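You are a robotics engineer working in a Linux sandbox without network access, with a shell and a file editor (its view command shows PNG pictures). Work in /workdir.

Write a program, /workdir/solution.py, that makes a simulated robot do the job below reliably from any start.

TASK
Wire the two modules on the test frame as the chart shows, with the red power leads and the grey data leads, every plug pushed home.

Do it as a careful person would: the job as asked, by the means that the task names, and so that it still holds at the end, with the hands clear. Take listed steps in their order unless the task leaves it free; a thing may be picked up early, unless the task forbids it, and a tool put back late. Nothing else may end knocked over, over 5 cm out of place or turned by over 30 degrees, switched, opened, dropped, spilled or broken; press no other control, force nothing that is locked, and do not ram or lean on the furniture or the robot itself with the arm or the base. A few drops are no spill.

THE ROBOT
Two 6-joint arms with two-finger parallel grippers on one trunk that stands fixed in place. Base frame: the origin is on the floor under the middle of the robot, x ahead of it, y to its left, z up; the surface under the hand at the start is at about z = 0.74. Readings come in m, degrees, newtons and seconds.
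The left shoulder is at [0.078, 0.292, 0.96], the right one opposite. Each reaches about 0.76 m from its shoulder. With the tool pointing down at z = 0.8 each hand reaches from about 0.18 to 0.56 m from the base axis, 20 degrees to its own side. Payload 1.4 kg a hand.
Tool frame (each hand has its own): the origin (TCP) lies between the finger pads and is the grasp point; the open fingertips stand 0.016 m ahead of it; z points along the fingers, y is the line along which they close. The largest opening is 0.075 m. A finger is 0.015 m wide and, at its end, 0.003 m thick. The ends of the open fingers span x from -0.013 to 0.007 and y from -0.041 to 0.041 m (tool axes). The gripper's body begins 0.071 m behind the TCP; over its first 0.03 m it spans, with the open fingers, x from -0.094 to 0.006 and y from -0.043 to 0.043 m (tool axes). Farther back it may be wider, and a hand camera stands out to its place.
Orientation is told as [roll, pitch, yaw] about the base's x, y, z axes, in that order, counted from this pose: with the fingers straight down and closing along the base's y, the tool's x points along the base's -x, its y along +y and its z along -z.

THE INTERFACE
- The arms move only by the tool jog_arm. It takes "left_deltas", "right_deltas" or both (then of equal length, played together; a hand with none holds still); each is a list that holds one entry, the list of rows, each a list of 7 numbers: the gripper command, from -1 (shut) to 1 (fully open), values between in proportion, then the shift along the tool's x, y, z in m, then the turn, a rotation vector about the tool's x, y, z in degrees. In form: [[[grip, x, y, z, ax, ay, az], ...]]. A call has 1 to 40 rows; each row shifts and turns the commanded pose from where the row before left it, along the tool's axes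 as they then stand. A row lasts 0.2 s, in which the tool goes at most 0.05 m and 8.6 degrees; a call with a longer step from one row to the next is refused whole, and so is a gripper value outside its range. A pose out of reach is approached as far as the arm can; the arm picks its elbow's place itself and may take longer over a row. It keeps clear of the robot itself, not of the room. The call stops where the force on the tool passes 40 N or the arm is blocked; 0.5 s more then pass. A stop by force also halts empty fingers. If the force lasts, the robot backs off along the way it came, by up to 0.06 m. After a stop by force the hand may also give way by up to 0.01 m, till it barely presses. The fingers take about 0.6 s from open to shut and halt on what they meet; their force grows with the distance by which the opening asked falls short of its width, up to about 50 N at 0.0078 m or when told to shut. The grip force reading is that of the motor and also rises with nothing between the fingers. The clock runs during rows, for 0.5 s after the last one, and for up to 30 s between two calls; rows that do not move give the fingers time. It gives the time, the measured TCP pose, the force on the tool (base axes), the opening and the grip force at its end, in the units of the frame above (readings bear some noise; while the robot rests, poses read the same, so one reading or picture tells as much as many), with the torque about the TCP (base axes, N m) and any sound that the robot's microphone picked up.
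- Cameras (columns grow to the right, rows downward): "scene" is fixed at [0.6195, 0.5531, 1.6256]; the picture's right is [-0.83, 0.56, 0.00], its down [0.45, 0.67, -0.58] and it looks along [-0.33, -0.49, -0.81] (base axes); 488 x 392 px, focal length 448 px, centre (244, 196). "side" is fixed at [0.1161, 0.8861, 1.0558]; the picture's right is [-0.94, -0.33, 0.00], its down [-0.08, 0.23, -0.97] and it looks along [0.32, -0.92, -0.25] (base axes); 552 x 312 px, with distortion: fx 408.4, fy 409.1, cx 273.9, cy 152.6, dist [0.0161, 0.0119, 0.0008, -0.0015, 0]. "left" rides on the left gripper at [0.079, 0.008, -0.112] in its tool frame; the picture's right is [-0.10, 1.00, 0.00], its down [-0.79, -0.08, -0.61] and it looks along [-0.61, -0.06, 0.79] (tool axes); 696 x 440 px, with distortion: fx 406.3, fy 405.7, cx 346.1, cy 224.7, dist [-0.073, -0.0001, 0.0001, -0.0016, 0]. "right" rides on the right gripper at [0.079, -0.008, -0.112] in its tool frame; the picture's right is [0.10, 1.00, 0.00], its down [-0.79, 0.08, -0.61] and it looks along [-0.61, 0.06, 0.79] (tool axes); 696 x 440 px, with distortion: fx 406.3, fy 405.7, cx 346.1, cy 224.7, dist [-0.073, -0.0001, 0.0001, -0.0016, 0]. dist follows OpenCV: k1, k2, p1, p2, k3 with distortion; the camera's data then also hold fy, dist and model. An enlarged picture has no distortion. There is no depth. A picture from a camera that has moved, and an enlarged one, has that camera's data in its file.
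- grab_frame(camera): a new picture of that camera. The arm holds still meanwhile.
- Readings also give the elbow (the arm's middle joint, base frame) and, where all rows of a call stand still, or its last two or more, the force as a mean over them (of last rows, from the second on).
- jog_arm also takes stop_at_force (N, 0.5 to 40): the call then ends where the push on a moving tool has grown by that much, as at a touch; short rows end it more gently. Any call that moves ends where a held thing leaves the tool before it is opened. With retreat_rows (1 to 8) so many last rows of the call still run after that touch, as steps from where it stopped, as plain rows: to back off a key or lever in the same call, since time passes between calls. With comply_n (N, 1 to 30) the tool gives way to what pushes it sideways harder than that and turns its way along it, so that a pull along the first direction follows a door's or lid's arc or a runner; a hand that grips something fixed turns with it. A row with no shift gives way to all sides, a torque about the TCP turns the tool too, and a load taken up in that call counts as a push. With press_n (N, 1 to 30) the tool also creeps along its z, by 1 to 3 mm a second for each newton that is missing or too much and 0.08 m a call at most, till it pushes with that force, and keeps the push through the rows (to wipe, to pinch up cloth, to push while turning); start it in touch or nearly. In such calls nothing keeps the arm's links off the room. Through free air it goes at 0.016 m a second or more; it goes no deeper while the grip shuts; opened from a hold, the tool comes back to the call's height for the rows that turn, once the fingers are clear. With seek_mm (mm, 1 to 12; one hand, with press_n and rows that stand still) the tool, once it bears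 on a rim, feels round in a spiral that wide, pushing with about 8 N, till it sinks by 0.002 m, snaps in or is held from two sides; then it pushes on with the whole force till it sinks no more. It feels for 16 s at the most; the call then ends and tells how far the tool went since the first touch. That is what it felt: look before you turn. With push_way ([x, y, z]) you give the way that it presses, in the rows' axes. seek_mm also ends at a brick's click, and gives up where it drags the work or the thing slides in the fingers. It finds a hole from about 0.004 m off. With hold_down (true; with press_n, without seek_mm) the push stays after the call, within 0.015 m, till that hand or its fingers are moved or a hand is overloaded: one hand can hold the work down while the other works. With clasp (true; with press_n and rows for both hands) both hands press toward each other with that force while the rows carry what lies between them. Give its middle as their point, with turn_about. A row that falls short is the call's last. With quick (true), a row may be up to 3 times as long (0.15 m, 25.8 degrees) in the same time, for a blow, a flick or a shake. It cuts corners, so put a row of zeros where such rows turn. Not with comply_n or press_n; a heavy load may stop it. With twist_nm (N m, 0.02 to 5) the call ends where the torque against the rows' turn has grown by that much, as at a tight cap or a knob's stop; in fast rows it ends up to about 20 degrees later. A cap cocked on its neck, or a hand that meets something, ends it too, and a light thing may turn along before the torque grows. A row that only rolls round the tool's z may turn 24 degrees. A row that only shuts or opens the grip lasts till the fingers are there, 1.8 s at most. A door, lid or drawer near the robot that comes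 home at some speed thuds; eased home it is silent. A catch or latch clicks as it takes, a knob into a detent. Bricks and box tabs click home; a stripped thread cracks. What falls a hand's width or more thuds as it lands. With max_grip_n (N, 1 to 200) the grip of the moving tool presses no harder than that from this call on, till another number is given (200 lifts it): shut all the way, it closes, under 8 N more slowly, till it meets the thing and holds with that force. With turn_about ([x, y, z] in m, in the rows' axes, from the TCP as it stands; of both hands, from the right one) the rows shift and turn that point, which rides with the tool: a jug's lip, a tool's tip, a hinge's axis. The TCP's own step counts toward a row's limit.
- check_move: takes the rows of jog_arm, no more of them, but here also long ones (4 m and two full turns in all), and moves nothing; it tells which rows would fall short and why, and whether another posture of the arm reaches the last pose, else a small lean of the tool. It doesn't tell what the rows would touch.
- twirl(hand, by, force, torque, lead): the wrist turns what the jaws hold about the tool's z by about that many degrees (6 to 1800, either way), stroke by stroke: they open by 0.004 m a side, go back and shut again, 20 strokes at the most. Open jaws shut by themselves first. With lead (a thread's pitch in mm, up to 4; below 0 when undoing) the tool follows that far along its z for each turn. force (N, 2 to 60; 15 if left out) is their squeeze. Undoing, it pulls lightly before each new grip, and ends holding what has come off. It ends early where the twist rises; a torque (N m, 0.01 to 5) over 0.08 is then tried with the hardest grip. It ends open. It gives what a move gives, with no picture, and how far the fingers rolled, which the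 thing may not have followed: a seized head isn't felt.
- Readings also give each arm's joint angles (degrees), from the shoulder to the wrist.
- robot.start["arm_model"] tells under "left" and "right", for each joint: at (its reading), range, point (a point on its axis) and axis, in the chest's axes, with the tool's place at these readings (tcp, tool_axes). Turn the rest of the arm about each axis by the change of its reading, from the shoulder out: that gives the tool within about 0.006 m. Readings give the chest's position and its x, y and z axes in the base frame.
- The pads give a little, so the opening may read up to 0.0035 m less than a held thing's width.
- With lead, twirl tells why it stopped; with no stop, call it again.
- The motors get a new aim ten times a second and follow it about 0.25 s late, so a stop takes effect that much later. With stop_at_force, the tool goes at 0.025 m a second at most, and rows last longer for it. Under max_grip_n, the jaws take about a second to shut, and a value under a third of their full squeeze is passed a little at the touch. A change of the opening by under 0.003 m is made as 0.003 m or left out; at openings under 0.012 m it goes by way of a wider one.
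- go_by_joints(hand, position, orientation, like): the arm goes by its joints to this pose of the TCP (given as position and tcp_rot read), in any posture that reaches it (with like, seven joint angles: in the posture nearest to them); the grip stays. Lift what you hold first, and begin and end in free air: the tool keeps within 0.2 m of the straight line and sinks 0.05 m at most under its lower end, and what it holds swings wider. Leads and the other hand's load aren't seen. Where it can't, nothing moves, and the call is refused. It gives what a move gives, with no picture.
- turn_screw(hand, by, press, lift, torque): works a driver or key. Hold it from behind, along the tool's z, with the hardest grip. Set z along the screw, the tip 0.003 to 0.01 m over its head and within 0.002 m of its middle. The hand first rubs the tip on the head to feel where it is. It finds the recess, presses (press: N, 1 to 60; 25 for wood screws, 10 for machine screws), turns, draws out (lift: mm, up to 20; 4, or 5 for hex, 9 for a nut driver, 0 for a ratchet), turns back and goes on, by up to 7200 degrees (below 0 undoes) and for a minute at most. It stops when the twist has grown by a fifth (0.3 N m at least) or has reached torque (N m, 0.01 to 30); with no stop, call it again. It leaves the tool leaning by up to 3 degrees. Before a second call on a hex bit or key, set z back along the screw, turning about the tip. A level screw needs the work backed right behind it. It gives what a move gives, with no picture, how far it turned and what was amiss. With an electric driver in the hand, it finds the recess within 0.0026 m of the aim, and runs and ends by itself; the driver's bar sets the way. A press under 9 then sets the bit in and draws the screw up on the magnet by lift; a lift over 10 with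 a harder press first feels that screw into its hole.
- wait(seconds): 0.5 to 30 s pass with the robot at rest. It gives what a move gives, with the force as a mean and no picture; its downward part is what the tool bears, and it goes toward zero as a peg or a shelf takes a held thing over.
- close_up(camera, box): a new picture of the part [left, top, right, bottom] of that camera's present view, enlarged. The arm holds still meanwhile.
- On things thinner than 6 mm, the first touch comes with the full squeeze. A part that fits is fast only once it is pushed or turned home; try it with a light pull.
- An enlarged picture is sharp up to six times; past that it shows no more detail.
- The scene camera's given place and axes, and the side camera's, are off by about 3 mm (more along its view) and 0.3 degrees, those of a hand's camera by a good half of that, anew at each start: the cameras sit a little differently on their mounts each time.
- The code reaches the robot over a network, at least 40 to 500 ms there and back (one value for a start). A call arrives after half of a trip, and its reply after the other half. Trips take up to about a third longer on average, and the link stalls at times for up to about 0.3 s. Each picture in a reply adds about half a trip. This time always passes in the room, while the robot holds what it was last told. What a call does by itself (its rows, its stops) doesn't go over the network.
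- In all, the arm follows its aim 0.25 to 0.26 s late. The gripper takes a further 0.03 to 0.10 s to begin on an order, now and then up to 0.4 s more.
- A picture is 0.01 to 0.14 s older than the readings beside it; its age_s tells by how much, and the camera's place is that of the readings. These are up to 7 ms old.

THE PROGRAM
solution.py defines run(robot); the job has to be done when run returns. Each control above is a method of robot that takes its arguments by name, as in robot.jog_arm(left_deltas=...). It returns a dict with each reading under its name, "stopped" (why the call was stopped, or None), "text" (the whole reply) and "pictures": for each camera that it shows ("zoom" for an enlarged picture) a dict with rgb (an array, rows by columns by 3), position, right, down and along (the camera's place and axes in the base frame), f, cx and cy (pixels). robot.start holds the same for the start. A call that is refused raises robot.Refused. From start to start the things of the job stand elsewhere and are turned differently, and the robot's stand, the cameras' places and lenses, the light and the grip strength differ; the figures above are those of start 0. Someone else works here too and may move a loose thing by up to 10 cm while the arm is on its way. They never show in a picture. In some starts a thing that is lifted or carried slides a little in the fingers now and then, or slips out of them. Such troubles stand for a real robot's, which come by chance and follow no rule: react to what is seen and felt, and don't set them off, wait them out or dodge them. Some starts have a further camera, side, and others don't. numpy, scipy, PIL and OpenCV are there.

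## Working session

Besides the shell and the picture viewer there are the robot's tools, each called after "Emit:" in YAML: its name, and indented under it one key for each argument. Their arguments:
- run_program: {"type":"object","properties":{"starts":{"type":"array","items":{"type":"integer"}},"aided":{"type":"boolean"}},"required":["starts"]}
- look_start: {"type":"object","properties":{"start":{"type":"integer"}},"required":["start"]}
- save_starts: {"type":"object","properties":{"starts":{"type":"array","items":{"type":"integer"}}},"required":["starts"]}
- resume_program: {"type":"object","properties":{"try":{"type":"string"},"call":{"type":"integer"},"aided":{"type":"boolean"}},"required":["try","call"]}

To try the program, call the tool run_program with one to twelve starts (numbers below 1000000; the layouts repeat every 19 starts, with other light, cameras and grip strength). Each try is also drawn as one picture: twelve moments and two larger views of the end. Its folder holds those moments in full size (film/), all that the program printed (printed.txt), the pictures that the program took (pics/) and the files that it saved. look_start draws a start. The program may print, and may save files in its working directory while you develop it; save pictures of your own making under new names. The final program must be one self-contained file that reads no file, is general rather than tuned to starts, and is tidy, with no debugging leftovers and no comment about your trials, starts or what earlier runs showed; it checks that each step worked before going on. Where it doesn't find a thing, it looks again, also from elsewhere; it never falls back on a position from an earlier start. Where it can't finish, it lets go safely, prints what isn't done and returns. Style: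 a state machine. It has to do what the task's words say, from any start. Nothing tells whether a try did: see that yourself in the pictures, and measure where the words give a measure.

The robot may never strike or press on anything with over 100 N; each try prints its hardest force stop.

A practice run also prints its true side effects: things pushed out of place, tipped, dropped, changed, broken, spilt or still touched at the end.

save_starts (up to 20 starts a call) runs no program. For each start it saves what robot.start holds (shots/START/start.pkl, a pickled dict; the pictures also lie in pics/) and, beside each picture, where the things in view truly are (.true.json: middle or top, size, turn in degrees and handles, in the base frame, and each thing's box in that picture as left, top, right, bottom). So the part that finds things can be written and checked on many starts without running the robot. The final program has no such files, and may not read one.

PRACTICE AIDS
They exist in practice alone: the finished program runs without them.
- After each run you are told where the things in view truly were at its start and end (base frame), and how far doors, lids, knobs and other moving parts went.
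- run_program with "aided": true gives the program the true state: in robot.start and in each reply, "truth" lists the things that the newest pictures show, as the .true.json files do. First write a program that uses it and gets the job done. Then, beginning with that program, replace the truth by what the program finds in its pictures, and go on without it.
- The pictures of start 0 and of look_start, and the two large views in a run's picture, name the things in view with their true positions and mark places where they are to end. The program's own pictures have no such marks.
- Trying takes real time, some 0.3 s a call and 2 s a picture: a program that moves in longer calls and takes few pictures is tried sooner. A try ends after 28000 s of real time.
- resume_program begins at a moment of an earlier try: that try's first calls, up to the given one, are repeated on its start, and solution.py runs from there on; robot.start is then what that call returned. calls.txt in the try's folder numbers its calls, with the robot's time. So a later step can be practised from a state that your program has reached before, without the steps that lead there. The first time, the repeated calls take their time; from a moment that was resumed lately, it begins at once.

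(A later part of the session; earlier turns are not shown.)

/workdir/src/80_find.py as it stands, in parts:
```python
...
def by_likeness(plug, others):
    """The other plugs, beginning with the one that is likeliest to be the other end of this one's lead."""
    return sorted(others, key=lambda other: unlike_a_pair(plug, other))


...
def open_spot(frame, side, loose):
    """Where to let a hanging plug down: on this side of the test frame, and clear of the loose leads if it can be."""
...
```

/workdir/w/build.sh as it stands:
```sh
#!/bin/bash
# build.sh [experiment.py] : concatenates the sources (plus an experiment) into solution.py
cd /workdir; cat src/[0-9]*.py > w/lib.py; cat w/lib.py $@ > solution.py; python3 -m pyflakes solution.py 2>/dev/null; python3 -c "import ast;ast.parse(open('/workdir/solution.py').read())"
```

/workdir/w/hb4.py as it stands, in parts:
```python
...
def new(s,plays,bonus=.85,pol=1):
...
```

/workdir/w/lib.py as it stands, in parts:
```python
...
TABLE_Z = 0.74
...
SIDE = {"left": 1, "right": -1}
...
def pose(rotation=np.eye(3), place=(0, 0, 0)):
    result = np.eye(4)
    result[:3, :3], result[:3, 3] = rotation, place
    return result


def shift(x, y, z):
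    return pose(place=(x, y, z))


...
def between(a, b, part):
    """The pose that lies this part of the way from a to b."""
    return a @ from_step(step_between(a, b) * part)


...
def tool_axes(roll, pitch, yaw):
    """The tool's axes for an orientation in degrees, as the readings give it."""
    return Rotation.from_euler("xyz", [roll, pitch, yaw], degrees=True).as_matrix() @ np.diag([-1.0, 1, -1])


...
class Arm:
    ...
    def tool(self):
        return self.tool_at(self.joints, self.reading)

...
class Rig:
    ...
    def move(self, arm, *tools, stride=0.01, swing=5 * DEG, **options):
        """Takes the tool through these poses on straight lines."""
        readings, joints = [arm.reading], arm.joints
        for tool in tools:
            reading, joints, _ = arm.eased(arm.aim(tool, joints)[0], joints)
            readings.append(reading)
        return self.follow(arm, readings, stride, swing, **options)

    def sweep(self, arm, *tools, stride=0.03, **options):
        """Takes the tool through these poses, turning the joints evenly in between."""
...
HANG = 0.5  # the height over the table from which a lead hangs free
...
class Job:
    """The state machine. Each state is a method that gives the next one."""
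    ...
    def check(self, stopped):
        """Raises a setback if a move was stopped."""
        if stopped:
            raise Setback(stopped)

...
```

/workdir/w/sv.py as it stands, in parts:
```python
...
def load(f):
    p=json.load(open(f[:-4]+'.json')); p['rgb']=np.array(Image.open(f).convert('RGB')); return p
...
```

```bash
cd /workdir && d=runs/073_start164997; ls $d/v*s.jpg | head -12; sed -n '/^\[232\]/,/^\[400\]/p' $d/log.txt | grep -v -E "frame \[|miss|plug \[.*FALSE|plug none" | cut -c1-200 | head -70; w/m 3 0.75 $(ls $d/v*s.jpg | sed -n 3,8p); sed -n 1,100p src/80_find.py
```

```text
runs/073_start164997/v043s.jpg
runs/073_start164997/v1039s.jpg
runs/073_start164997/v1086s.jpg
runs/073_start164997/v110s.jpg
runs/073_start164997/v1135s.jpg
runs/073_start164997/v1182s.jpg
runs/073_start164997/v1229s.jpg
runs/073_start164997/v1274s.jpg
runs/073_start164997/v1320s.jpg
runs/073_start164997/v1368s.jpg
runs/073_start164997/v1416s.jpg
runs/073_start164997/v1463s.jpg
[232] choose left blue IN
[232] survey left blue IN
[234]   spots [[15, 212], [-3, 246], [-13, 408], [-33, 368], [110, 328]] 0.5s
[235]   plug [ 11.5 209.7   7.8] [-152.     0.6    0.4] 0.93 99 1.0s true p[ 2.6  1.4 -1.8] yaw -152 tilt 90
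[235]   plug [ 11.6 209.7   7.4] [-152.     0.7    0.2] 0.91 103 0.1s true p[ 2.4  1.4 -1.4] yaw -152 tilt 90
[236]   plug [ -6.5 245.1   6.1] [-155.2    1.1   -1.1] 0.95 99 0.9s true p[ 1.7  2.1 -0.1] yaw -156 tilt 90
[236]   plug [ -6.6 245.2   6.5] [-155.2    1.    -0.7] 0.91 102 0.2s true p[ 1.8  2.  -0.5] yaw -156 tilt 90
[237]   plug [-15.4 408.7   7.3] [154.5  -0.1  -1.7] 1.00 107 1.0s true p[ 2.6  1.5 -1.3] yaw 154 tilt 90
[237]   plug [-15.4 408.8   7.2] [154.6  -0.2  -1.7] 1.00 107 0.1s true p[ 2.6  1.5 -1.2] yaw 154 tilt 90
[238]   plug [-33.9 371.2   7.6] [157.7   0.   -1.4] 1.00 108 0.9s true p[ 2.9  1.1 -1.6] yaw 157 tilt 90
[238]   plug [-33.9 371.3   7.4] [157.8  -0.1  -1.3] 1.00 108 0.2s true p[ 2.8  1.1 -1.4] yaw 157 tilt 90
[238]   pick [ 11.6 209.7   7.4] others [[-7.0, 245.0], [-15.0, 409.0], [-34.0, 371.0]]
[239] inspect left blue IN
[241]   plug [ 11.9 209.2   6.8] [-152.3   -3.    -0.3] 0.99 102 0.8s true p[ 2.1  1.9 -0.8] yaw -152 tilt 90
[241]   plug [ 11.9 209.2   6.8] [-152.3   -3.    -0.3] 0.99 102 0.1s true p[ 2.1  1.9 -0.8] yaw -152 tilt 90
[241]   grasp (0, 30, 4.5, 0) 0.0s
[241] take left blue IN
[243]   plug [ 13.5 210.3   6.4] [-151.8    0.9   -0.7] 0.88 102 0.2s true p[ 0.6  0.8 -0.4] yaw -152 tilt 90
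[243]   grasp (0, 35, 4.5, -1) 0.0s
[248]   plug [ 14.1 210.3  27.7] [-151.7    0.6   -0. ] 0.71 55 0.3s true p[-0.   0.8  0.3] yaw -152 tilt 90
[248]   held lean 55.2 [ 3.7  0.1 17.2] open 19.0
[248]   plug [ 13.8 209.9  25.6] [-151.7   -0.7   -0.7] 0.95 86 0.4s true p[0.3 1.2 2.4] yaw -152 tilt 90
[248]   held lean 56.6 [ 2.9 -0.1 19.2] open 19.0
[248] lay_out left blue IN
[254] assign left blue IN
[254] pivot left A
[269] present left A
[276]   plug [  1.5 123.   78.4] [ -4.1  85.9 174.8] 0.74 52 0.3s true p[-0.   0.1  1.6] yaw -180 tilt 4
[276]   held lean 14.8 [-4.9 -0.  21.4] open 19.0
[276]   plug [  0.9 123.1  78.9] [ -2.1  85.8 176.2] 0.80 56 0.5s true p[0.6 0.  1.1] yaw -180 tilt 4
[276]   held lean 14.7 [-4.5  0.1 20.7] open 19.0
[276] feel left A
[278]   jog  [-2.5  1.5 27.3] 19.0  
[280] insert left A
[285]   jog  [-0.9  0.5 16.4] 19.0  
[288]   jog  [ 2.3 -0.8 25.6] 19.0 snap 
[289]   jog  [-3.1  1.  20.8] 19.0  
[290] release left A
[293] choose left A
[293] survey left A
[295]   spots [[-3, 300]] 0.6s
[296]   plug [ -6.  301.1   7.9] [134.   -0.4   4.1] 0.98 105 0.9s true p[ 2.6  1.1 -0.9] yaw 134 tilt 90
[296]   plug [ -5.9 301.1   7.8] [134.   -0.5   4.1] 0.97 104 0.1s true p[ 2.5  1.1 -0.8] yaw 134 tilt 90
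[298]   spots [[-6, 299], [26, 303], [-93, 82], [-82, 152]] 0.4s
[299]   plug [ 20.1 291.4   0.4] [-48.1  -1.8 141.1] 0.43 31 0.8s true p[-23.6  10.6   6.6] yaw 134 tilt 90
[299]   plug [ 15.4 288.4  11.6] [-47.3  -2.  146.2] 0.44 30 0.1s true p[-18.9  13.7  -4.6] yaw 134 tilt 90
[299]   plug [ 20.1 291.4   0.4] [-48.1  -1.8 141.1] 0.43 31 1.9s true p[-23.6  10.6   6.6] yaw 134 tilt 90
[299]   plug [ 15.4 288.4  11.6] [-47.3  -2.  146.2] 0.44 30 0.2s true p[-18.9  13.7  -4.6] yaw 134 tilt 90
[303]   spots [[-1, 299], [54, 270], [-93, 88]] 0.5s
[307]   spots [[216, 236], [217, 213]] 0.5s
[312]   spots [[216, 222], [175, 190], [-71, 31], [218, 182], [-71, -253], [-76, -155], [-93, -23], [-22, -184]] 0.5s
[317]   plug [ -83.  -267.7    5. ] [-171.3    1.2   91.9] 0.59 27 0.7s true d[-22.7 -23.7   1. ] yaw -149 tilt 90
[317]   plug [ -84.  -267.9   10.2] [-171.3   -3.    93.1] 0.50 23 0.1s true d[-21.7 -23.5  -4.2] yaw -149 tilt 90
[317]   plug [ -83.  -267.7    5. ] [-171.3    1.2   91.9] 0.59 27 1.7s true d[-22.7 -23.7   1. ] yaw -149 tilt 90
[317]   plug [ -84.  -267.9   10.2] [-171.3   -3.    93.1] 0.50 23 0.1s true d[-21.7 -23.5  -4.2] yaw -149 tilt 90
[320]   spots [[-69, 109], [-73, -151], [-98, -256], [-96, -185], [-98, -62], [-46, -214], [-106, 97], [-11, -250], [-99, -206], [-121, -224], [-100, -331]] 0.4s
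[323]   plug [-109.7 -248.3    6.9] [-143.2   -2.    87.9] 0.49 57 1.1s true d[-21.   -8.9  -0.9] yaw -146 tilt 90
[323]   plug [-109.1 -249.    10.2] [-144.1   -2.6   88.5] 0.49 57 0.2s true d[-21.6  -8.2  -4.2] yaw -146 tilt 90
[323]   plug [-102.4 -244.7    8. ] [-158.2    0.6  109.7] 0.47 50 2.2s true d[-28.2 -12.5  -2. ] yaw -146 tilt 90
[323]   plug [-103.4 -242.9   11.7] [-157.     0.5  108.9] 0.41 44 0.2s true d[-27.2 -14.4  -5.7] yaw -146 tilt 90
[328]   spots [[-99, -260], [-74, -37], [-24, -190], [-73, -116], [-103, -334]] 0.5s
[329]   plug [ -98.8 -247.7    4.5] [-158.3   -0.7   39.3] 0.36 40 1.0s true d[-31.8  -9.5   1.5] yaw -146 tilt 90
[329]   plug [ -99.  -250.4   12.9] [-159.5    0.8   40. ] 0.39 43 0.2s true d[-31.7  -6.9  -6.9] yaw -146 tilt 90
[333]   plug [-102.6 -319.    12.2] [51.7 -4.  91.9] 0.42 45 0.7s true d[-3.5 27.8 -6.2] yaw -149 tilt 90
[333]   plug [-102.6 -318.9   10.2] [51.9  0.4 93.6] 0.34 36 0.2s true d[-3.4 27.7 -4.2] yaw -149 tilt 90
[333]   plug [-102.6 -319.    12.2] [51.7 -4.  91.9] 0.42 45 2.2s true d[-3.5 27.8 -6.2] yaw -149 tilt 90
[333]   plug [-102.6 -318.9   10.2] [51.9  0.4 93.6] 0.34 36 0.2s true d[-3.4 27.7 -4.2] yaw -149 tilt 90
[335]   spots [[-4, -187], [6, -259], [218, 56], [219, 14]] 0.4s
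[339]   pick [ 13.5 210.3   6.4] others [[-6.0, 301.0]]
[340] start_over right A
# ---------------------------------------------------------------- finding loose plugs

ALL_HEADINGS = np.arange(0, 360, 10) * DEG
TABLE_CORNER = np.array([-180, -464]) * MM  # the near right one, in the test frame's axes


def peaks_of(score, least):
    """The cells at which a map peaks above the least, the highest first."""
    peaks = (score == cv2.dilate(score, np.ones((13, 13)))) & (score > least)
    return np.argwhere(peaks)[np.argsort(-score[peaks])]


def blobs(mark, usable, least):
    """The cells round which a patch of a plug's size stands out from its ground."""
    mark = np.where(usable, mark - np.median(mark[usable]), 0)
    ground = (cv2.medianBlur(np.clip(128 + 80 * mark, 0, 255).astype(np.uint8), 41) - 128.0) / 80
    contrast = cv2.GaussianBlur(((mark - ground) * usable).astype(np.float32), (0, 0), 1)
    core = cv2.erode(contrast, cv2.getStructuringElement(cv2.MORPH_ELLIPSE, (7, 7)))
    return peaks_of(cv2.GaussianBlur(np.maximum(core, 0), (0, 0), 2.5), least)


def cable_ends(cable):
    """The cells just beyond the ends of the lines in a map."""
    offsets = np.mgrid[-9:10, -9:10].astype(np.float32)
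    disc = np.float32(np.hypot(*offsets) < 9.5)
    amount = cv2.filter2D(cable, -1, disc)
    inward = np.dstack([cv2.filter2D(cable, -1, disc * each) for each in offsets]) / (amount[..., None] + 5)
    cells = peaks_of(cv2.GaussianBlur(np.linalg.norm(inward, axis=2) * cable * (amount < 100), (0, 0), 1.5), 1.5)
    return np.clip(np.round(cells - 9 * unit(inward[tuple(cells.T)])), 0, np.subtract(cable.shape, 1)).astype(int)


def plug_spots(view, kind, frame, terrain):
    """Likely places of plugs on the table: dark patches for data; ends of red cables and white patches for power."""
    colours, shown, places = view.from_above((0.12, -0.6), (0.64, 0.6), TABLE_Z + 7 * MM, 1.5 * MM)
    usable = shown & (apply(inverse(frame), places)[..., :2] > TABLE_CORNER).all(-1)
    usable[usable] = ~terrain.hides(view.eye, places[usable] - 3 * MM * Z)
    if usable.sum() < 500:
        return []
    level = np.log(colours + 8)
    if kind == "data":
        cells = blobs(-level.mean(2), usable, 0.2)
    else:
        red = level[..., 0] - level[..., 1:].max(2)
        cable = np.clip((red - np.median(red[usable])) / 0.3 - 1, 0, 1) * shown
        cells = np.vstack([cable_ends(np.float32(cable)), blobs(level[..., 2], usable, 0.07)])
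    spots = []
    for cell in map(tuple, cells):
        if usable[cell] and all(np.linalg.norm(places[cell] - spot) > 16 * MM for spot in spots):
            spots.append(places[cell])
    return spots


def plug_at(view, shape, spot):
    """The pose of a plug that lies at this spot, sought coarsely and then finely; None if there is none."""
    for least, tilts_and_rolls in ((0.7, ((0,), (0, 45, 90, 135))), (0.8, ())):
        fit = fit_lying(view, shape, spot, ALL_HEADINGS, *tilts_and_rolls)
        if fit is not None and fit.support > least and fit.amount > 45:
            return fit.pose
    return None


def unlike_a_pair(one, other):
    """How far (mm) two plugs are from lying side by side like those of one lead."""
    first, second = attitude(one)[0], attitude(other)[0]
    turned = wrapped(first - second)
    along, across, _ = turn(-Z * (second + turned / 2)) @ (place_of(one) - place_of(other)) / MM
    return np.linalg.norm([along, abs(across) - 42, min(0.3 * abs(turned) / DEG, 20)])


def loose_end(plugs, before, count):
    """Which plug belongs to the lead that has one end plugged in; None if that can't be told.

    There should be count plugs. That lead has been dragged since they lay at the poses before,
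    while the plugs of an untouched lead lie where they were, or at least side by side.
    """
    moved = [k for k, plug in enumerate(plugs) if count == 1 or all(gap(plug, old)[0] > 12 * MM for old in before)]
    if len(moved) == 1 and (count == 1 or len(plugs) >= len(before) > 0):
        return moved[0]
    single = [k for k in range(3) if len(plugs) == 3 and unlike_a_pair(plugs[k - 1], plugs[k - 2]) < 10]
    return single[0] if len(single) == 1 else None


def by_likeness(plug, others):
    """The other plugs, beginning with the one that is likeliest to be the other end of this one's lead."""
    return sorted(others, key=lambda other: unlike_a_pair(plug, other))


def crossing(plug, others):
    """The place where the plug's lead may lie across another one; None if it lies clear."""
    others = by_likeness(plug, others)
    if len(others) < 2:
        return None
    own = trails([plug, others[0]])
    near = cdist(own, trails(others[1:])).min(1) < 12 * MM
    return own[near].mean(0) if near.any() else None


def open_spot(frame, side, loose):
    """Where to let a hanging plug down: on this side of the test frame, and clear of the loose leads if it can be."""
    def score(spot):
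```

View /workdir/w/a.png

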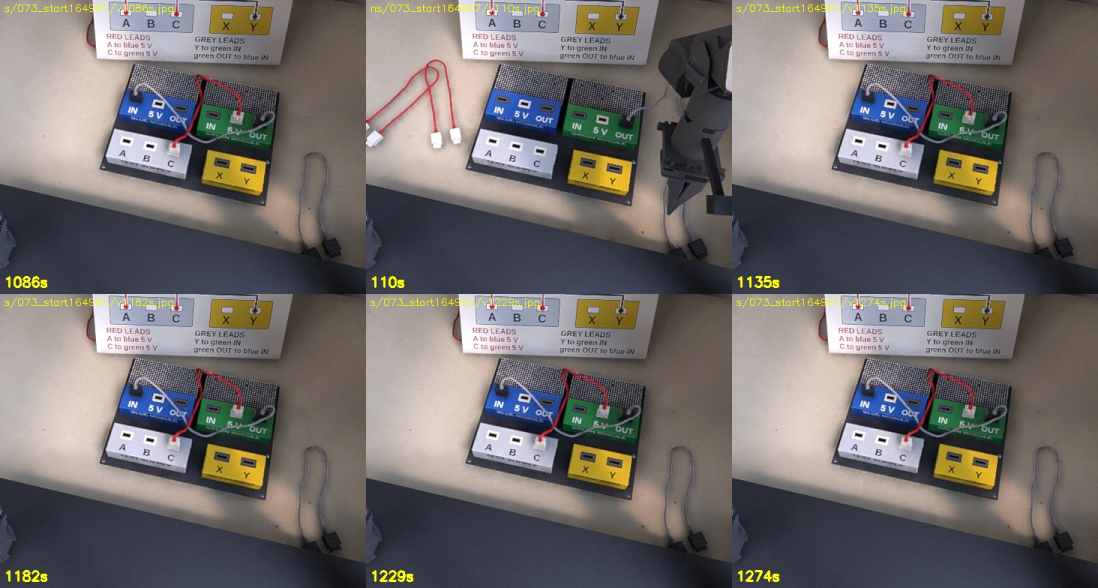

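```bash
cd /workdir && sed -n 100,112p src/80_find.py; sed -n 246,256p runs/073_start164997/calls.txt; cat > w/xd.py <<'E'

LIMIT=200
def _lo(self):
    rig, arm = self.rig, self.arm
    tangled = self.tangle is not None
    x, y = open_spot(self.frame, SIDE[arm.hand], by_likeness(self.plug, self.loose)[1:] if tangled else self.loose)
    start, top = (self.tangle, self.tangle) if tangled else (arm.tool[:2, 3], (x, y))
    path = [(min(start[0], 0.55), start[1], 0.2), (min(top[0], 0.5), top[1], HANG), (x, y, HANG),
            (x, y, 0.28), (x + 0.15, y, 0.12)]
    print(np.array(path).round(3).tolist())
    path = [pose(tool_axes(0, -30, 0), place + TABLE_Z * Z) for place in path]
    self.check(rig.move(arm, shift(0, 0, 0.05) @ arm.tool))
    def snap():
        r=rig.robot.grab_frame(camera='scene'); print((arm.tool[:3,3]*1e3).round(),[(np.array(t['centre'])*1e3).round().tolist() for t in r['truth'] if 'power' in t['name']])
    snap()
    for goal,n in zip(path,(4,8,2,3,3)):
        a=arm.tool
        for k in range(1,n+1):
            rig.sweep(arm,between(a,goal,k/n),stride=.015); snap()
Job.lay_out=_lo
E
EXTRA=w/xd.py w/b 073 248
```

```text
    def score(spot):
        track = spot + np.outer((0, 0.03, 0.06, 0.09), (1, 0))
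        from_plugs = cdist(track, trails(loose)[::19]).min(initial=0.05)
        from_cables = cdist(track, trails(loose)).min(initial=0.03)
        return from_plugs + 0.3 * from_cables - 0.15 * abs(spot[1] - frame[1, 3] - 0.27 * side)

    spots = [frame[:2, 3] + (x, side * y) for x in (-0.06, -0.02) for y in np.arange(0.23, 0.4, 0.02)]
    return max(spots, key=score)


def fit_seated(view, kind, home):
    """A plug that stands in the socket: at home, above it, or cocked about its nose."""
    def outline(eye):
246 402.5 s jog_arm
247 403.7 s jog_arm
248 403.8 s close_up
249 406.6 s jog_arm
250 415.4 s jog_arm
251 418.8 s jog_arm
252 422.5 s wait
253 431.2 s jog_arm
254 434.2 s jog_arm
255 437.5 s jog_arm
256 437.7 s grab_frame
```

Emit:
resume_program:
  try: "073_start164997"
  call: 248
  aided: true

```text
start 164997: the program ran to its end; ended at 441 s after 43 calls; force stops 0; side effects: tw red1 b is still touched; picture: runs/074_start164997/film.png
truly, at the start (base frame, m): red power lead middle [0.401, 0.383, 0.744]; power plug middle [0.306, 0.449, 0.746], turned -116.0 degrees; power plug middle [0.288, 0.411, 0.746], turned -113.0 degrees; red power lead middle [0.427, 0.318, 0.744]; power plug middle [0.315, 0.286, 0.746], turned -66.0 degrees; power plug middle [0.334, 0.25, 0.746], turned -62.0 degrees; grey data lead middle [0.308, -0.136, 0.745]; data plug middle [0.212, -0.069, 0.746], turned -95.0 degrees; data plug middle [0.208, -0.111, 0.746], turned -95.0 degrees; grey data lead middle [0.311, -0.211, 0.743]; data plug middle [0.192, -0.219, 0.746], turned -55.0 degrees; data plug middle [0.215, -0.254, 0.746], turned -55.0 degrees; wiring chart middle [0.66, 0.105, 0.873], turned -79.0 degrees; relay middle [0.305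, 0.545, 0.752], turned -89.0 degrees
truly, at the end (base frame, m): red power lead middle [0.314, 0.286, 0.747]; power plug middle [0.333, 0.401, 0.746], turned -22.0 degrees; power plug middle [0.363, 0.389, 0.747], turned -11.0 degrees; red power lead middle [0.466, 0.336, 0.788]; power plug middle [0.33, 0.337, 0.75], turned -77.0 degrees; power plug middle [0.417, 0.311, 0.844], turned -90.0 degrees; grey data lead middle [0.404, 0.02, 0.798]; data plug middle [0.422, -0.09, 0.789], turned -91.0 degrees; data plug middle [0.422, 0.17, 0.789], turned -90.0 degrees; grey data lead middle [0.312, -0.215, 0.743]; data plug middle [0.192, -0.219, 0.746], turned -56.0 degrees; data plug middle [0.217, -0.253, 0.746], turned -59.0 degrees; relay middle [0.305, 0.545, 0.752], turned -89.0 degrees; wiring chart middle [0.66, 0.105, 0.873], turned -79.0 degrees; hub board middle [0.385, 0.625, 0.75], turned -87.0 degrees; power supply middle [0.475, 0.625, 0.755], turned -87.0 degrees
 [340.0, 319.0, 756.0], [453.0, 346.0, 1001.0], [475.0, 625.0, 755.0]]
[ 445.  345. 1052.] [[386.0, 393.0, 805.0], [303.0, 450.0, 751.0], [287.0, 412.0, 751.0], [457.0, 357.0, 921.0], [348.0, 329.0, 760.0], [453.0, 346.0, 1036.0], [475.0, 625.0, 755.0]]
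[ 446.  345. 1091.] [[384.0, 396.0, 819.0], [306.0, 450.0, 752.0], [296.0, 411.0, 751.0], [453.0, 360.0, 950.0], [370.0, 351.0, 762.0], [454.0, 346.0, 1075.0], [475.0, 625.0, 755.0]]
[ 445.  345. 1128.] [[401.0, 396.0, 834.0], [326.0, 441.0, 755.0], [327.0, 402.0, 754.0], [462.0, 362.0, 982.0], [403.0, 367.0, 782.0], [453.0, 346.0, 1112.0]]
[ 445.  344. 1162.] [[415.0, 398.0, 837.0], [340.0, 438.0, 754.0], [347.0, 400.0, 754.0], [472.0, 363.0, 1018.0], [420.0, 366.0, 816.0], [453.0, 347.0, 1147.0]]
[ 443.  343. 1197.] [[412.0, 398.0, 851.0], [348.0, 436.0, 757.0], [358.0, 398.0, 758.0], [468.0, 362.0, 1055.0], [417.0, 367.0, 852.0], [454.0, 347.0, 1182.0]]
[ 443.  342. 1231.] [[410.0, 396.0, 861.0], [355.0, 432.0, 760.0], [371.0, 395.0, 760.0], [468.0, 360.0, 1096.0], [422.0, 365.0, 892.0], [457.0, 346.0, 1220.0]]
[ 354.  326. 1235.] [[394.0, 379.0, 864.0], [352.0, 428.0, 762.0], [372.0, 392.0, 761.0], [412.0, 338.0, 1100.0], [405.0, 344.0, 892.0], [367.0, 329.0, 1222.0]]
[ 265.  308. 1230.] [[332.0, 339.0, 847.0], [337.0, 415.0, 755.0], [361.0, 387.0, 758.0], [326.0, 312.0, 1097.0], [332.0, 312.0, 888.0], [278.0, 311.0, 1218.0]]
[ 263.  309. 1161.] [[317.0, 286.0, 747.0], [334.0, 402.0, 746.0], [363.0, 389.0, 746.0], [322.0, 318.0, 1025.0], [315.0, 327.0, 819.0], [275.0, 311.0, 1147.0]]
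[ 263.  309. 1090.] [[317.0, 286.0, 745.0], [334.0, 402.0, 748.0], [363.0, 389.0, 746.0], [334.0, 320.0, 963.0], [313.0, 332.0, 766.0], [273.0, 311.0, 1075.0]]
[ 261.  308. 1020.] [[317.0, 286.0, 745.0], [334.0, 402.0, 748.0], [363.0, 389.0, 746.0], [356.0, 317.0, 929.0], [313.0, 332.0, 766.0], [269.0, 310.0, 1005.0]]
[312. 308. 968.] [[317.0, 286.0, 745.0], [334.0, 402.0, 748.0], [363.0, 389.0, 746.0], [392.0, 323.0, 891.0], [313.0, 332.0, 766.0], [320.0, 310.0, 952.0]]
[361. 308. 913.] [[314.0, 286.0, 746.0], [333.0, 401.0, 746.0], [363.0, 389.0, 747.0], [441.0, 332.0, 827.0], [330.0, 337.0, 750.0], [369.0, 310.0, 897.0]]
[410. 310. 860.] [[314.0, 286.0, 747.0], [333.0, 401.0, 746.0], [363.0, 389.0, 747.0], [466.0, 336.0, 788.0], [330.0, 337.0, 750.0], [417.0, 311.0, 844.0], [475.0, 625.0, 755.0]]
Not done: the lead from C to green 5 V; the lead from blue 5 V to A; the lead from Y to green IN; the last check of the plugs
```

```bash
cd /workdir && w/build.sh; head -8 runs/074_start164997/printed.txt; python3 - <<'E'
import glob
from PIL import Image
fs=sorted(glob.glob('runs/074_start164997/pics/*scene.png'))[1:21]
im=Image.new('RGB',(5*320,4*280))
for k,f in enumerate(fs):
    im.paste(Image.open(f).crop((150,120,450,382)).resize((320,280),Image.LANCZOS),(k%5*320,k//5*280))
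im.save('w/a.png')
E
```

```text
[[0.445, 0.345, 0.2], [0.445, 0.345, 0.5], [0.261, 0.309, 0.5], [0.261, 0.309, 0.28], [0.411, 0.309, 0.12]]
[346. 255. 831.] [[401.0, 382.0, 744.0], [306.0, 449.0, 746.0], [288.0, 411.0, 746.0], [424.0, 316.0, 765.0], [314.0, 286.0, 746.0], [335.0, 250.0, 819.0]]
[369. 277. 859.] [[401.0, 383.0, 744.0], [306.0, 449.0, 746.0], [288.0, 411.0, 746.0], [436.0, 322.0, 777.0], [314.0, 286.0, 747.0], [363.0, 274.0, 843.0]]
[396. 300. 885.] [[401.0, 382.0, 744.0], [306.0, 449.0, 746.0], [288.0, 411.0, 746.0], [444.0, 334.0, 792.0], [310.0, 294.0, 752.0], [394.0, 298.0, 869.0], [475.0, 625.0, 755.0]]
[419. 322. 913.] [[401.0, 383.0, 751.0], [306.0, 449.0, 746.0], [288.0, 411.0, 746.0], [450.0, 344.0, 811.0], [308.0, 301.0, 750.0], [422.0, 321.0, 896.0], [475.0, 625.0, 755.0]]
[445. 345. 940.] [[400.0, 386.0, 760.0], [306.0, 449.0, 746.0], [288.0, 411.0, 746.0], [463.0, 352.0, 835.0], [319.0, 307.0, 751.0], [453.0, 346.0, 924.0], [475.0, 625.0, 755.0]]
[445. 345. 978.] [[398.0, 387.0, 769.0], [306.0, 449.0, 747.0], [288.0, 411.0, 747.0], [469.0, 351.0, 863.0], [334.0, 315.0, 753.0], [454.0, 346.0, 962.0], [475.0, 625.0, 755.0]]
[ 445.  345. 1016.] [[393.0, 390.0, 788.0], [305.0, 449.0, 749.0], [287.0, 412.0, 749.0], [463.0, 354.0, 893.0], [340.0, 319.0, 756.0], [453.0, 346.0, 1001.0], [475.0, 625.0, 755.0]]
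```

View /workdir/w/a.png

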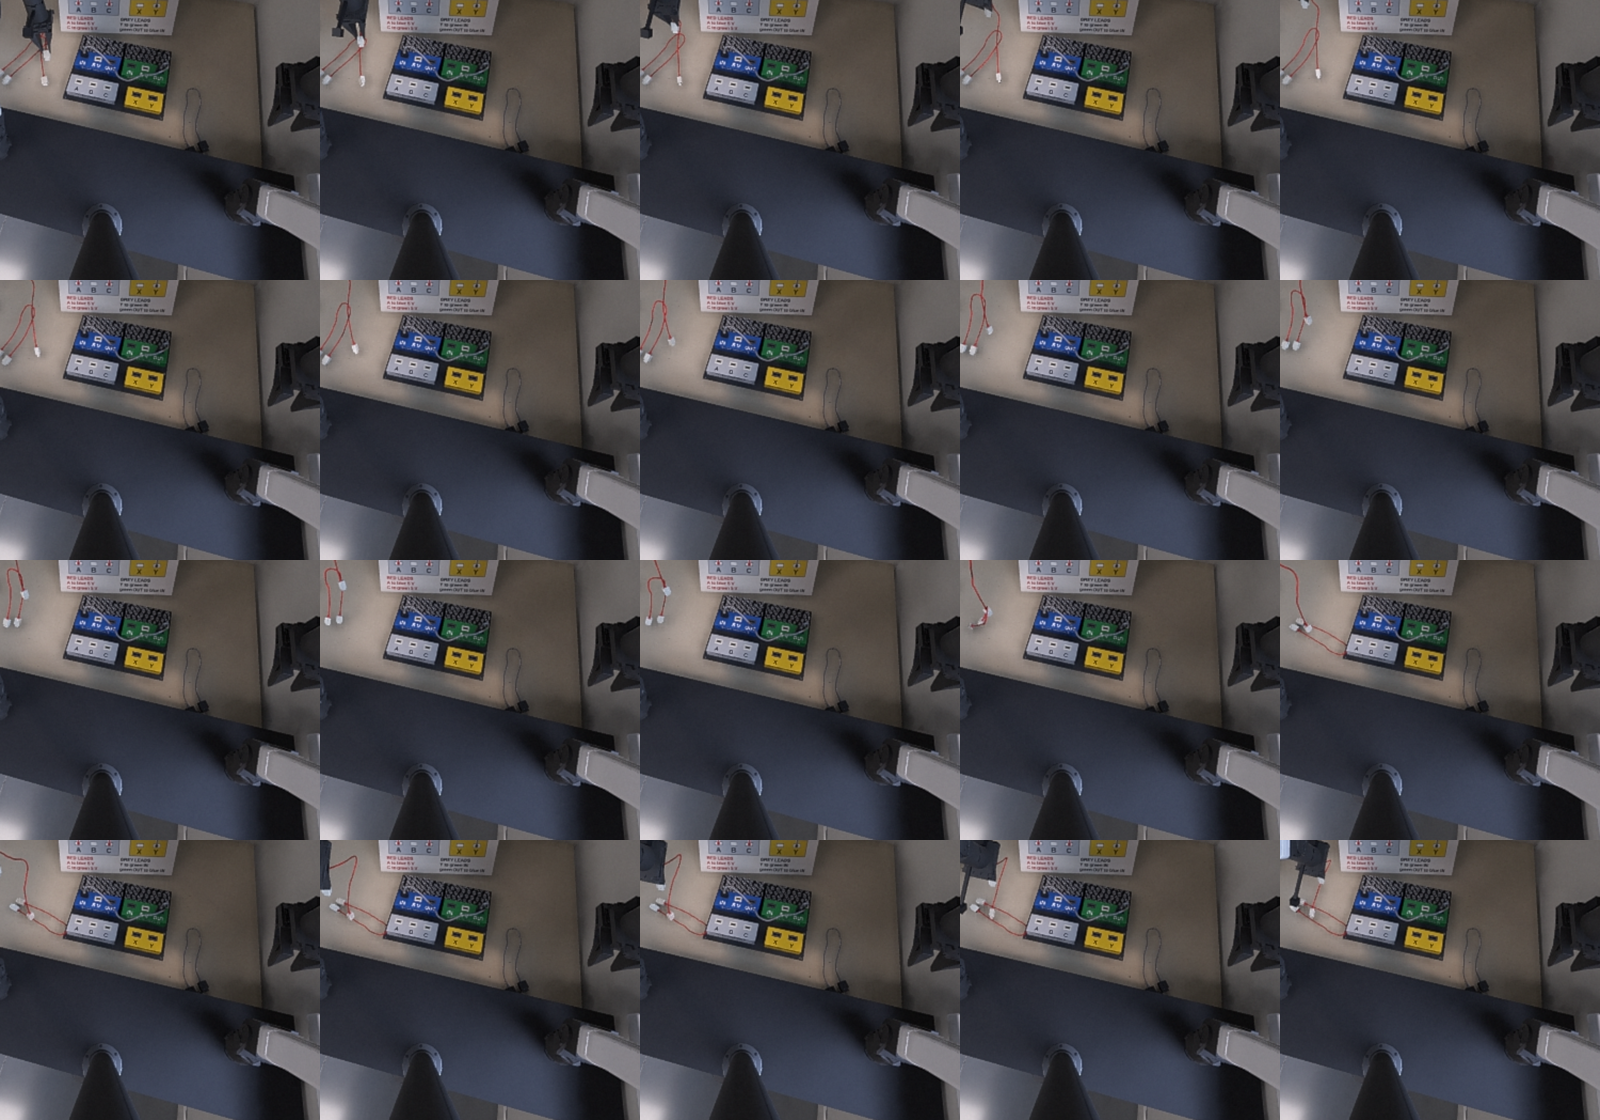

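```bash
cd /workdir && cat > solution.py <<'E'
import numpy as np
def run(robot):
    print(robot.start.get('left_position'))
    for k in range(6):
        r=robot.grab_frame(camera='scene'); print(r.get('clock'),[(np.array(t['centre'])*1e3).round().tolist() for t in r['truth'] if 'power' in t['name']])
E
for d in runs/0[4-7]*_start*; do n=${d##*start}; if [ -f $d/sum.txt ]; then c=$(grep -c -E "H[0-9]+\([-0-9,]+\) lay_out" $d/sum.txt); [ $c -gt 0 ] && echo $d L$((n%19)) $c $(tail -1 $d/printed.txt | cut -c1-50); fi; done; for d in runs/0[4-7]*_start*; do n=${d##*start}; [ $((n%19)) = 1 ] && echo $d $(tail -1 $d/printed.txt | cut -c1-50); done
```

```text
runs/068_start627963 L13 1 All leads are plugged in.
runs/068_start710972 L11 1 All leads are plugged in.
runs/073_start164997 L1 2 Not done: the lead from blue 5 V to A; the lead fr
runs/073_start614666 L16 1 All leads are plugged in.
runs/073_start62863 L11 1 All leads are plugged in.
runs/073_start69669 L15 1 All leads are plugged in.
runs/073_start849085 L13 1 All leads are plugged in.
runs/061_start873146 All leads are plugged in.
runs/069_start164997 All leads are plugged in.
runs/073_start164997 Not done: the lead from blue 5 V to A; the lead fr
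runs/074_start164997 Not done: the lead from C to green 5 V; the lead f
```

Emit:
resume_program:
  try: "073_start164997"
  call: 251
  aided: true

```text
start 164997: the program ran to its end; ended at 420 s after 6 calls; force stops 0; side effects: tw red1 b is still touched; picture: runs/075_start164997/film.png
truly, at the start (base frame, m): red power lead middle [0.401, 0.383, 0.744]; power plug middle [0.306, 0.449, 0.746], turned -116.0 degrees; power plug middle [0.288, 0.411, 0.746], turned -113.0 degrees; red power lead middle [0.427, 0.318, 0.744]; power plug middle [0.315, 0.286, 0.746], turned -66.0 degrees; power plug middle [0.334, 0.25, 0.746], turned -62.0 degrees; grey data lead middle [0.308, -0.136, 0.745]; data plug middle [0.212, -0.069, 0.746], turned -95.0 degrees; data plug middle [0.208, -0.111, 0.746], turned -95.0 degrees; grey data lead middle [0.311, -0.211, 0.743]; data plug middle [0.192, -0.219, 0.746], turned -55.0 degrees; data plug middle [0.215, -0.254, 0.746], turned -55.0 degrees; wiring chart middle [0.66, 0.105, 0.873], turned -79.0 degrees; relay middle [0.305, 0.545, 0.752], turned -89.0 degrees
truly, at the end (base frame, m): red power lead middle [0.649, 0.319, 0.745]; power plug middle [0.761, 0.355, 0.747], turned -84.0 degrees; power plug middle [0.764, 0.305, 0.747], turned -85.0 degrees; red power lead middle [0.335, 0.329, 1.107]; power plug middle [0.344, 0.345, 0.902], turned 159.0 degrees; power plug middle [0.278, 0.311, 1.219], turned -90.0 degrees; grey data lead middle [0.404, 0.02, 0.798]; data plug middle [0.422, -0.09, 0.789], turned -91.0 degrees; data plug middle [0.422, 0.17, 0.789], turned -90.0 degrees; grey data lead middle [0.312, -0.215, 0.743]; data plug middle [0.192, -0.219, 0.746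], turned -56.0 degrees; data plug middle [0.217, -0.253, 0.746], turned -59.0 degrees
[0.266, 0.3127, 1.2546]
None [[649.0, 319.0, 745.0], [761.0, 355.0, 747.0], [764.0, 305.0, 747.0], [346.0, 330.0, 1111.0], [374.0, 351.0, 907.0], [278.0, 311.0, 1219.0]]
None [[649.0, 319.0, 745.0], [761.0, 355.0, 747.0], [764.0, 305.0, 747.0], [343.0, 330.0, 1109.0], [367.0, 350.0, 905.0], [278.0, 311.0, 1219.0]]
None [[649.0, 319.0, 745.0], [761.0, 355.0, 747.0], [764.0, 305.0, 747.0], [341.0, 330.0, 1109.0], [360.0, 349.0, 904.0], [278.0, 311.0, 1219.0]]
None [[649.0, 319.0, 745.0], [761.0, 355.0, 747.0], [764.0, 305.0, 747.0], [339.0, 330.0, 1108.0], [355.0, 347.0, 903.0], [278.0, 311.0, 1219.0]]
None [[649.0, 319.0, 745.0], [761.0, 355.0, 747.0], [764.0, 305.0, 747.0], [338.0, 329.0, 1108.0], [350.0, 346.0, 903.0], [278.0, 311.0, 1219.0]]
None [[649.0, 319.0, 745.0], [761.0, 355.0, 747.0], [764.0, 305.0, 747.0], [336.0, 329.0, 1107.0], [346.0, 345.0, 902.0], [278.0, 311.0, 1219.0]]
```

```bash
cd /workdir && python3 - <<'E'
import pickle
f=open('runs/073_start164997/spy.pkl','rb'); pickle.load(f); calls=[]
for k in range(252): calls.append(pickle.load(f)[:2])
pickle.dump(calls[249:251],open('w/rows.pkl','wb')); print([(n,len(k['left_deltas'][0])) for n,k in calls[248:251]])
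E
cat > solution.py <<'E'
import pickle
def run(robot):
    for n,k in pickle.load(open('/workdir/w/rows.pkl','rb')): robot.jog_arm(**k)
E
```

```text
[('jog_arm', 6), ('jog_arm', 40), ('jog_arm', 14)]
```

Emit:
resume_program:
  try: "073_start164997"
  call: 249
  aided: true

```text
start 164997: the program ran to its end; ended at 419 s after 2 calls; force stops 0; side effects: tw red1 b is still touched; picture: runs/076_start164997/film.png
truly, at the start (base frame, m): red power lead middle [0.401, 0.383, 0.744]; power plug middle [0.306, 0.449, 0.746], turned -116.0 degrees; power plug middle [0.288, 0.411, 0.746], turned -113.0 degrees; red power lead middle [0.427, 0.318, 0.744]; power plug middle [0.315, 0.286, 0.746], turned -66.0 degrees; power plug middle [0.334, 0.25, 0.746], turned -62.0 degrees; grey data lead middle [0.308, -0.136, 0.745]; data plug middle [0.212, -0.069, 0.746], turned -95.0 degrees; data plug middle [0.208, -0.111, 0.746], turned -95.0 degrees; grey data lead middle [0.311, -0.211, 0.743]; data plug middle [0.192, -0.219, 0.746], turned -55.0 degrees; data plug middle [0.215, -0.254, 0.746], turned -55.0 degrees; wiring chart middle [0.66, 0.105, 0.873], turned -79.0 degrees; relay middle [0.305, 0.545, 0.752], turned -89.0 degrees
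truly, at the end (base frame, m): red power lead middle [0.715, 0.33, 0.745]; power plug middle [0.827, 0.366, 0.747], turned -81.0 degrees; power plug middle [0.828, 0.33, 0.747], turned -76.0 degrees; red power lead middle [0.343, 0.322, 1.11]; power plug middle [0.363, 0.326, 0.906], turned 160.0 degrees; power plug middle [0.278, 0.311, 1.22], turned -90.0 degrees; grey data lead middle [0.404, 0.02, 0.798]; data plug middle [0.422, -0.09, 0.789], turned -91.0 degrees; data plug middle [0.422, 0.17, 0.789], turned -90.0 degrees; grey data lead middle [0.312, -0.215, 0.743]; data plug middle [0.192, -0.219, 0.746], turned -56.0 degrees; data plug middle [0.217, -0.253, 0.746], turned -59.0 degrees
```

```bash
cd /workdir && w/build.sh; ls runs/076_start164997/film; python3 - <<'E'
import glob
from PIL import Image
fs=sorted(glob.glob('runs/076_start164997/film/*'))[:12]
print(Image.open(fs[0]).size)
im=Image.new('RGB',(4*400,3*330))
for k,f in enumerate(fs):
    i=Image.open(f); w,h=i.size
    im.paste(i.crop((0,0,int(w*.7),int(h*.72))).resize((400,330),Image.LANCZOS),(k%4*400,k//4*330))
im.save('w/a.png')
E
```

```text
00_404s.png
01_404s.png
02_404s.png
03_404s.png
04_404s.png
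05_404s.png
06_419s.png
07_419s.png
08_419s.png
09_419s.png
10_419s.png
11_419s.png
(640, 400)
```

View /workdir/w/a.png

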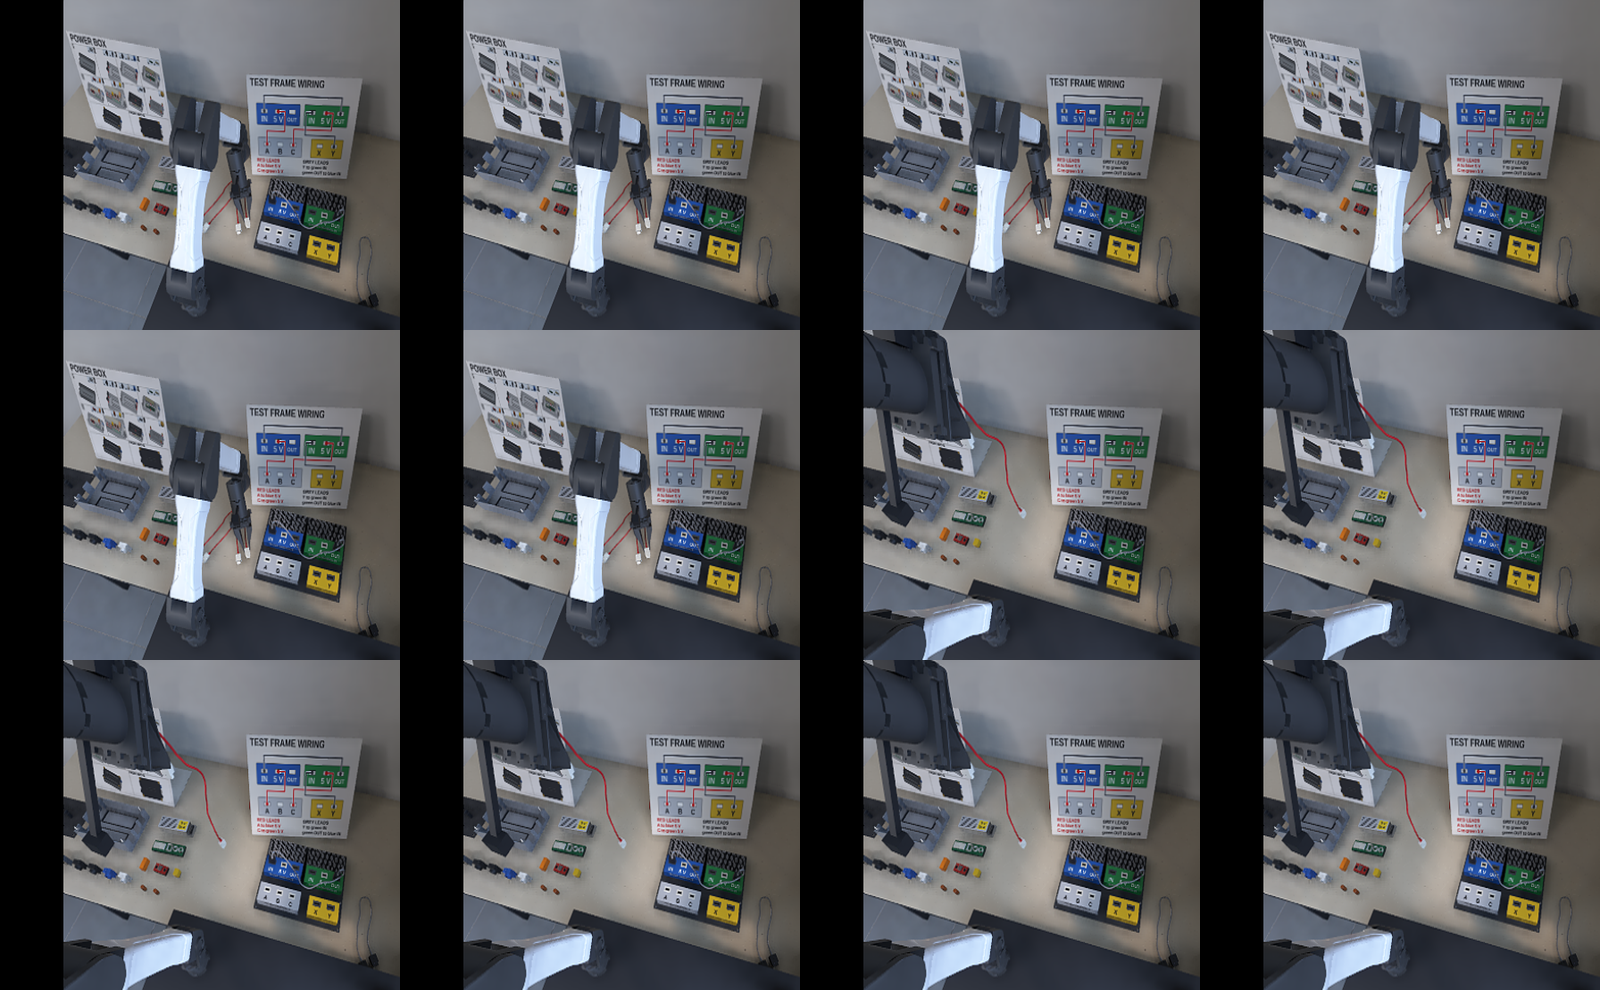

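```bash
cd /workdir && cat > solution.py <<'E'
import pickle, numpy as np
def run(robot):
    (n,a),(n,b)=pickle.load(open('/workdir/w/rows.pkl','rb')); rows=a['left_deltas'][0]+b['left_deltas'][0]
    cuts=[0,14,18,22,25,28,31,34,37,40,44,48,54]
    for i,j in zip(cuts,cuts[1:]):
        r=robot.jog_arm(left_deltas=[rows[i:j]]); p=r['left_position']
        r=robot.grab_frame(camera='scene'); print(j,p,[(np.array(t['centre'])*1e3).round().astype(int).tolist() for t in r['truth'] if 'power' in t['name'] and 'supply' not in t['name']])
E
```

```text
(no output)
```

Emit:
resume_program:
  try: "073_start164997"
  call: 249
  aided: true

```text
start 164997: the program ran to its end; ended at 427 s after 24 calls; force stops 0; side effects: tw red1 b is still touched; picture: runs/077_start164997/film.png
truly, at the start (base frame, m): red power lead middle [0.401, 0.383, 0.744]; power plug middle [0.306, 0.449, 0.746], turned -116.0 degrees; power plug middle [0.288, 0.411, 0.746], turned -113.0 degrees; red power lead middle [0.427, 0.318, 0.744]; power plug middle [0.315, 0.286, 0.746], turned -66.0 degrees; power plug middle [0.334, 0.25, 0.746], turned -62.0 degrees; grey data lead middle [0.308, -0.136, 0.745]; data plug middle [0.212, -0.069, 0.746], turned -95.0 degrees; data plug middle [0.208, -0.111, 0.746], turned -95.0 degrees; grey data lead middle [0.311, -0.211, 0.743]; data plug middle [0.192, -0.219, 0.746], turned -55.0 degrees; data plug middle [0.215, -0.254, 0.746], turned -55.0 degrees; wiring chart middle [0.66, 0.105, 0.873], turned -79.0 degrees; relay middle [0.305, 0.545, 0.752], turned -89.0 degrees
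truly, at the end (base frame, m): red power lead middle [0.331, 0.343, 0.849]; power plug middle [0.345, 0.416, 0.755], turned -15.0 degrees; power plug middle [0.369, 0.386, 0.758], turned -5.0 degrees; red power lead middle [0.323, 0.315, 1.098]; power plug middle [0.328, 0.312, 0.889], turned 147.0 degrees; power plug middle [0.278, 0.311, 1.219], turned -90.0 degrees; grey data lead middle [0.404, 0.02, 0.798]; data plug middle [0.422, -0.09, 0.789], turned -91.0 degrees; data plug middle [0.422, 0.17, 0.789], turned -90.0 degrees; grey data lead middle [0.312, -0.215, 0.743]; data plug middle [0.192, -0.219, 0.746], turned -56.0 degrees; data plug middle [0.217, -0.253, 0.746], turned -59.0 degrees
14 [0.4382, 0.336, 0.9282] [[401, 385, 753], [306, 449, 746], [288, 411, 746], [459, 350, 818], [315, 304, 750], [439, 331, 901]]
18 [0.4583, 0.3503, 0.9806] [[399, 387, 765], [307, 449, 746], [288, 411, 746], [472, 352, 855], [331, 313, 753], [463, 346, 950]]
22 [0.4717, 0.3505, 1.0328] [[395, 394, 789], [306, 450, 749], [289, 412, 749], [474, 361, 895], [347, 324, 757], [478, 348, 1000]]
25 [0.4774, 0.3514, 1.0706] [[393, 400, 806], [305, 451, 751], [297, 411, 750], [475, 368, 925], [366, 340, 760], [486, 350, 1037]]
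28 [0.4786, 0.3506, 1.1101] [[405, 400, 821], [322, 445, 753], [318, 405, 751], [478, 368, 955], [401, 363, 763], [488, 350, 1076]]
31 [0.4763, 0.3505, 1.1488] [[423, 401, 825], [339, 441, 753], [345, 402, 751], [491, 368, 991], [428, 370, 792], [487, 350, 1114]]
34 [0.4688, 0.3485, 1.1861] [[429, 401, 838], [353, 438, 755], [363, 400, 754], [490, 368, 1027], [437, 369, 825], [481, 349, 1150]]
37 [0.4573, 0.3461, 1.2222] [[430, 399, 851], [363, 435, 758], [380, 398, 757], [485, 364, 1063], [438, 367, 860], [472, 347, 1187]]
40 [0.4431, 0.3448, 1.2553] [[419, 395, 862], [365, 432, 761], [382, 396, 760], [472, 362, 1095], [434, 363, 890], [459, 345, 1220]]
44 [0.3926, 0.3327, 1.2607] [[404, 387, 867], [362, 430, 762], [381, 394, 761], [436, 349, 1103], [418, 354, 895], [407, 333, 1225]]
48 [0.3428, 0.3227, 1.2632] [[379, 374, 869], [357, 426, 762], [375, 391, 762], [394, 336, 1107], [390, 338, 898], [357, 322, 1228]]
54 [0.2655, 0.3118, 1.254] [[333, 344, 850], [346, 416, 755], [369, 387, 759], [324, 314, 1098], [333, 315, 889], [278, 311, 1219]]
```

```bash
cd /workdir && w/build.sh; python3 - <<'E'
import glob
from PIL import Image
d=sorted(glob.glob('runs/07*_start164997'))[-1]
fs=sorted(glob.glob(d+'/film/*'))[:12]
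im=Image.new('RGB',(4*400,3*330))
for k,f in enumerate(fs):
    i=Image.open(f); w,h=i.size
    im.paste(i.crop((150,20,420,243)).resize((400,330),Image.LANCZOS),(k%4*400,k//4*330))
im.save('w/a.png')
E
```

```text
(no output)
```

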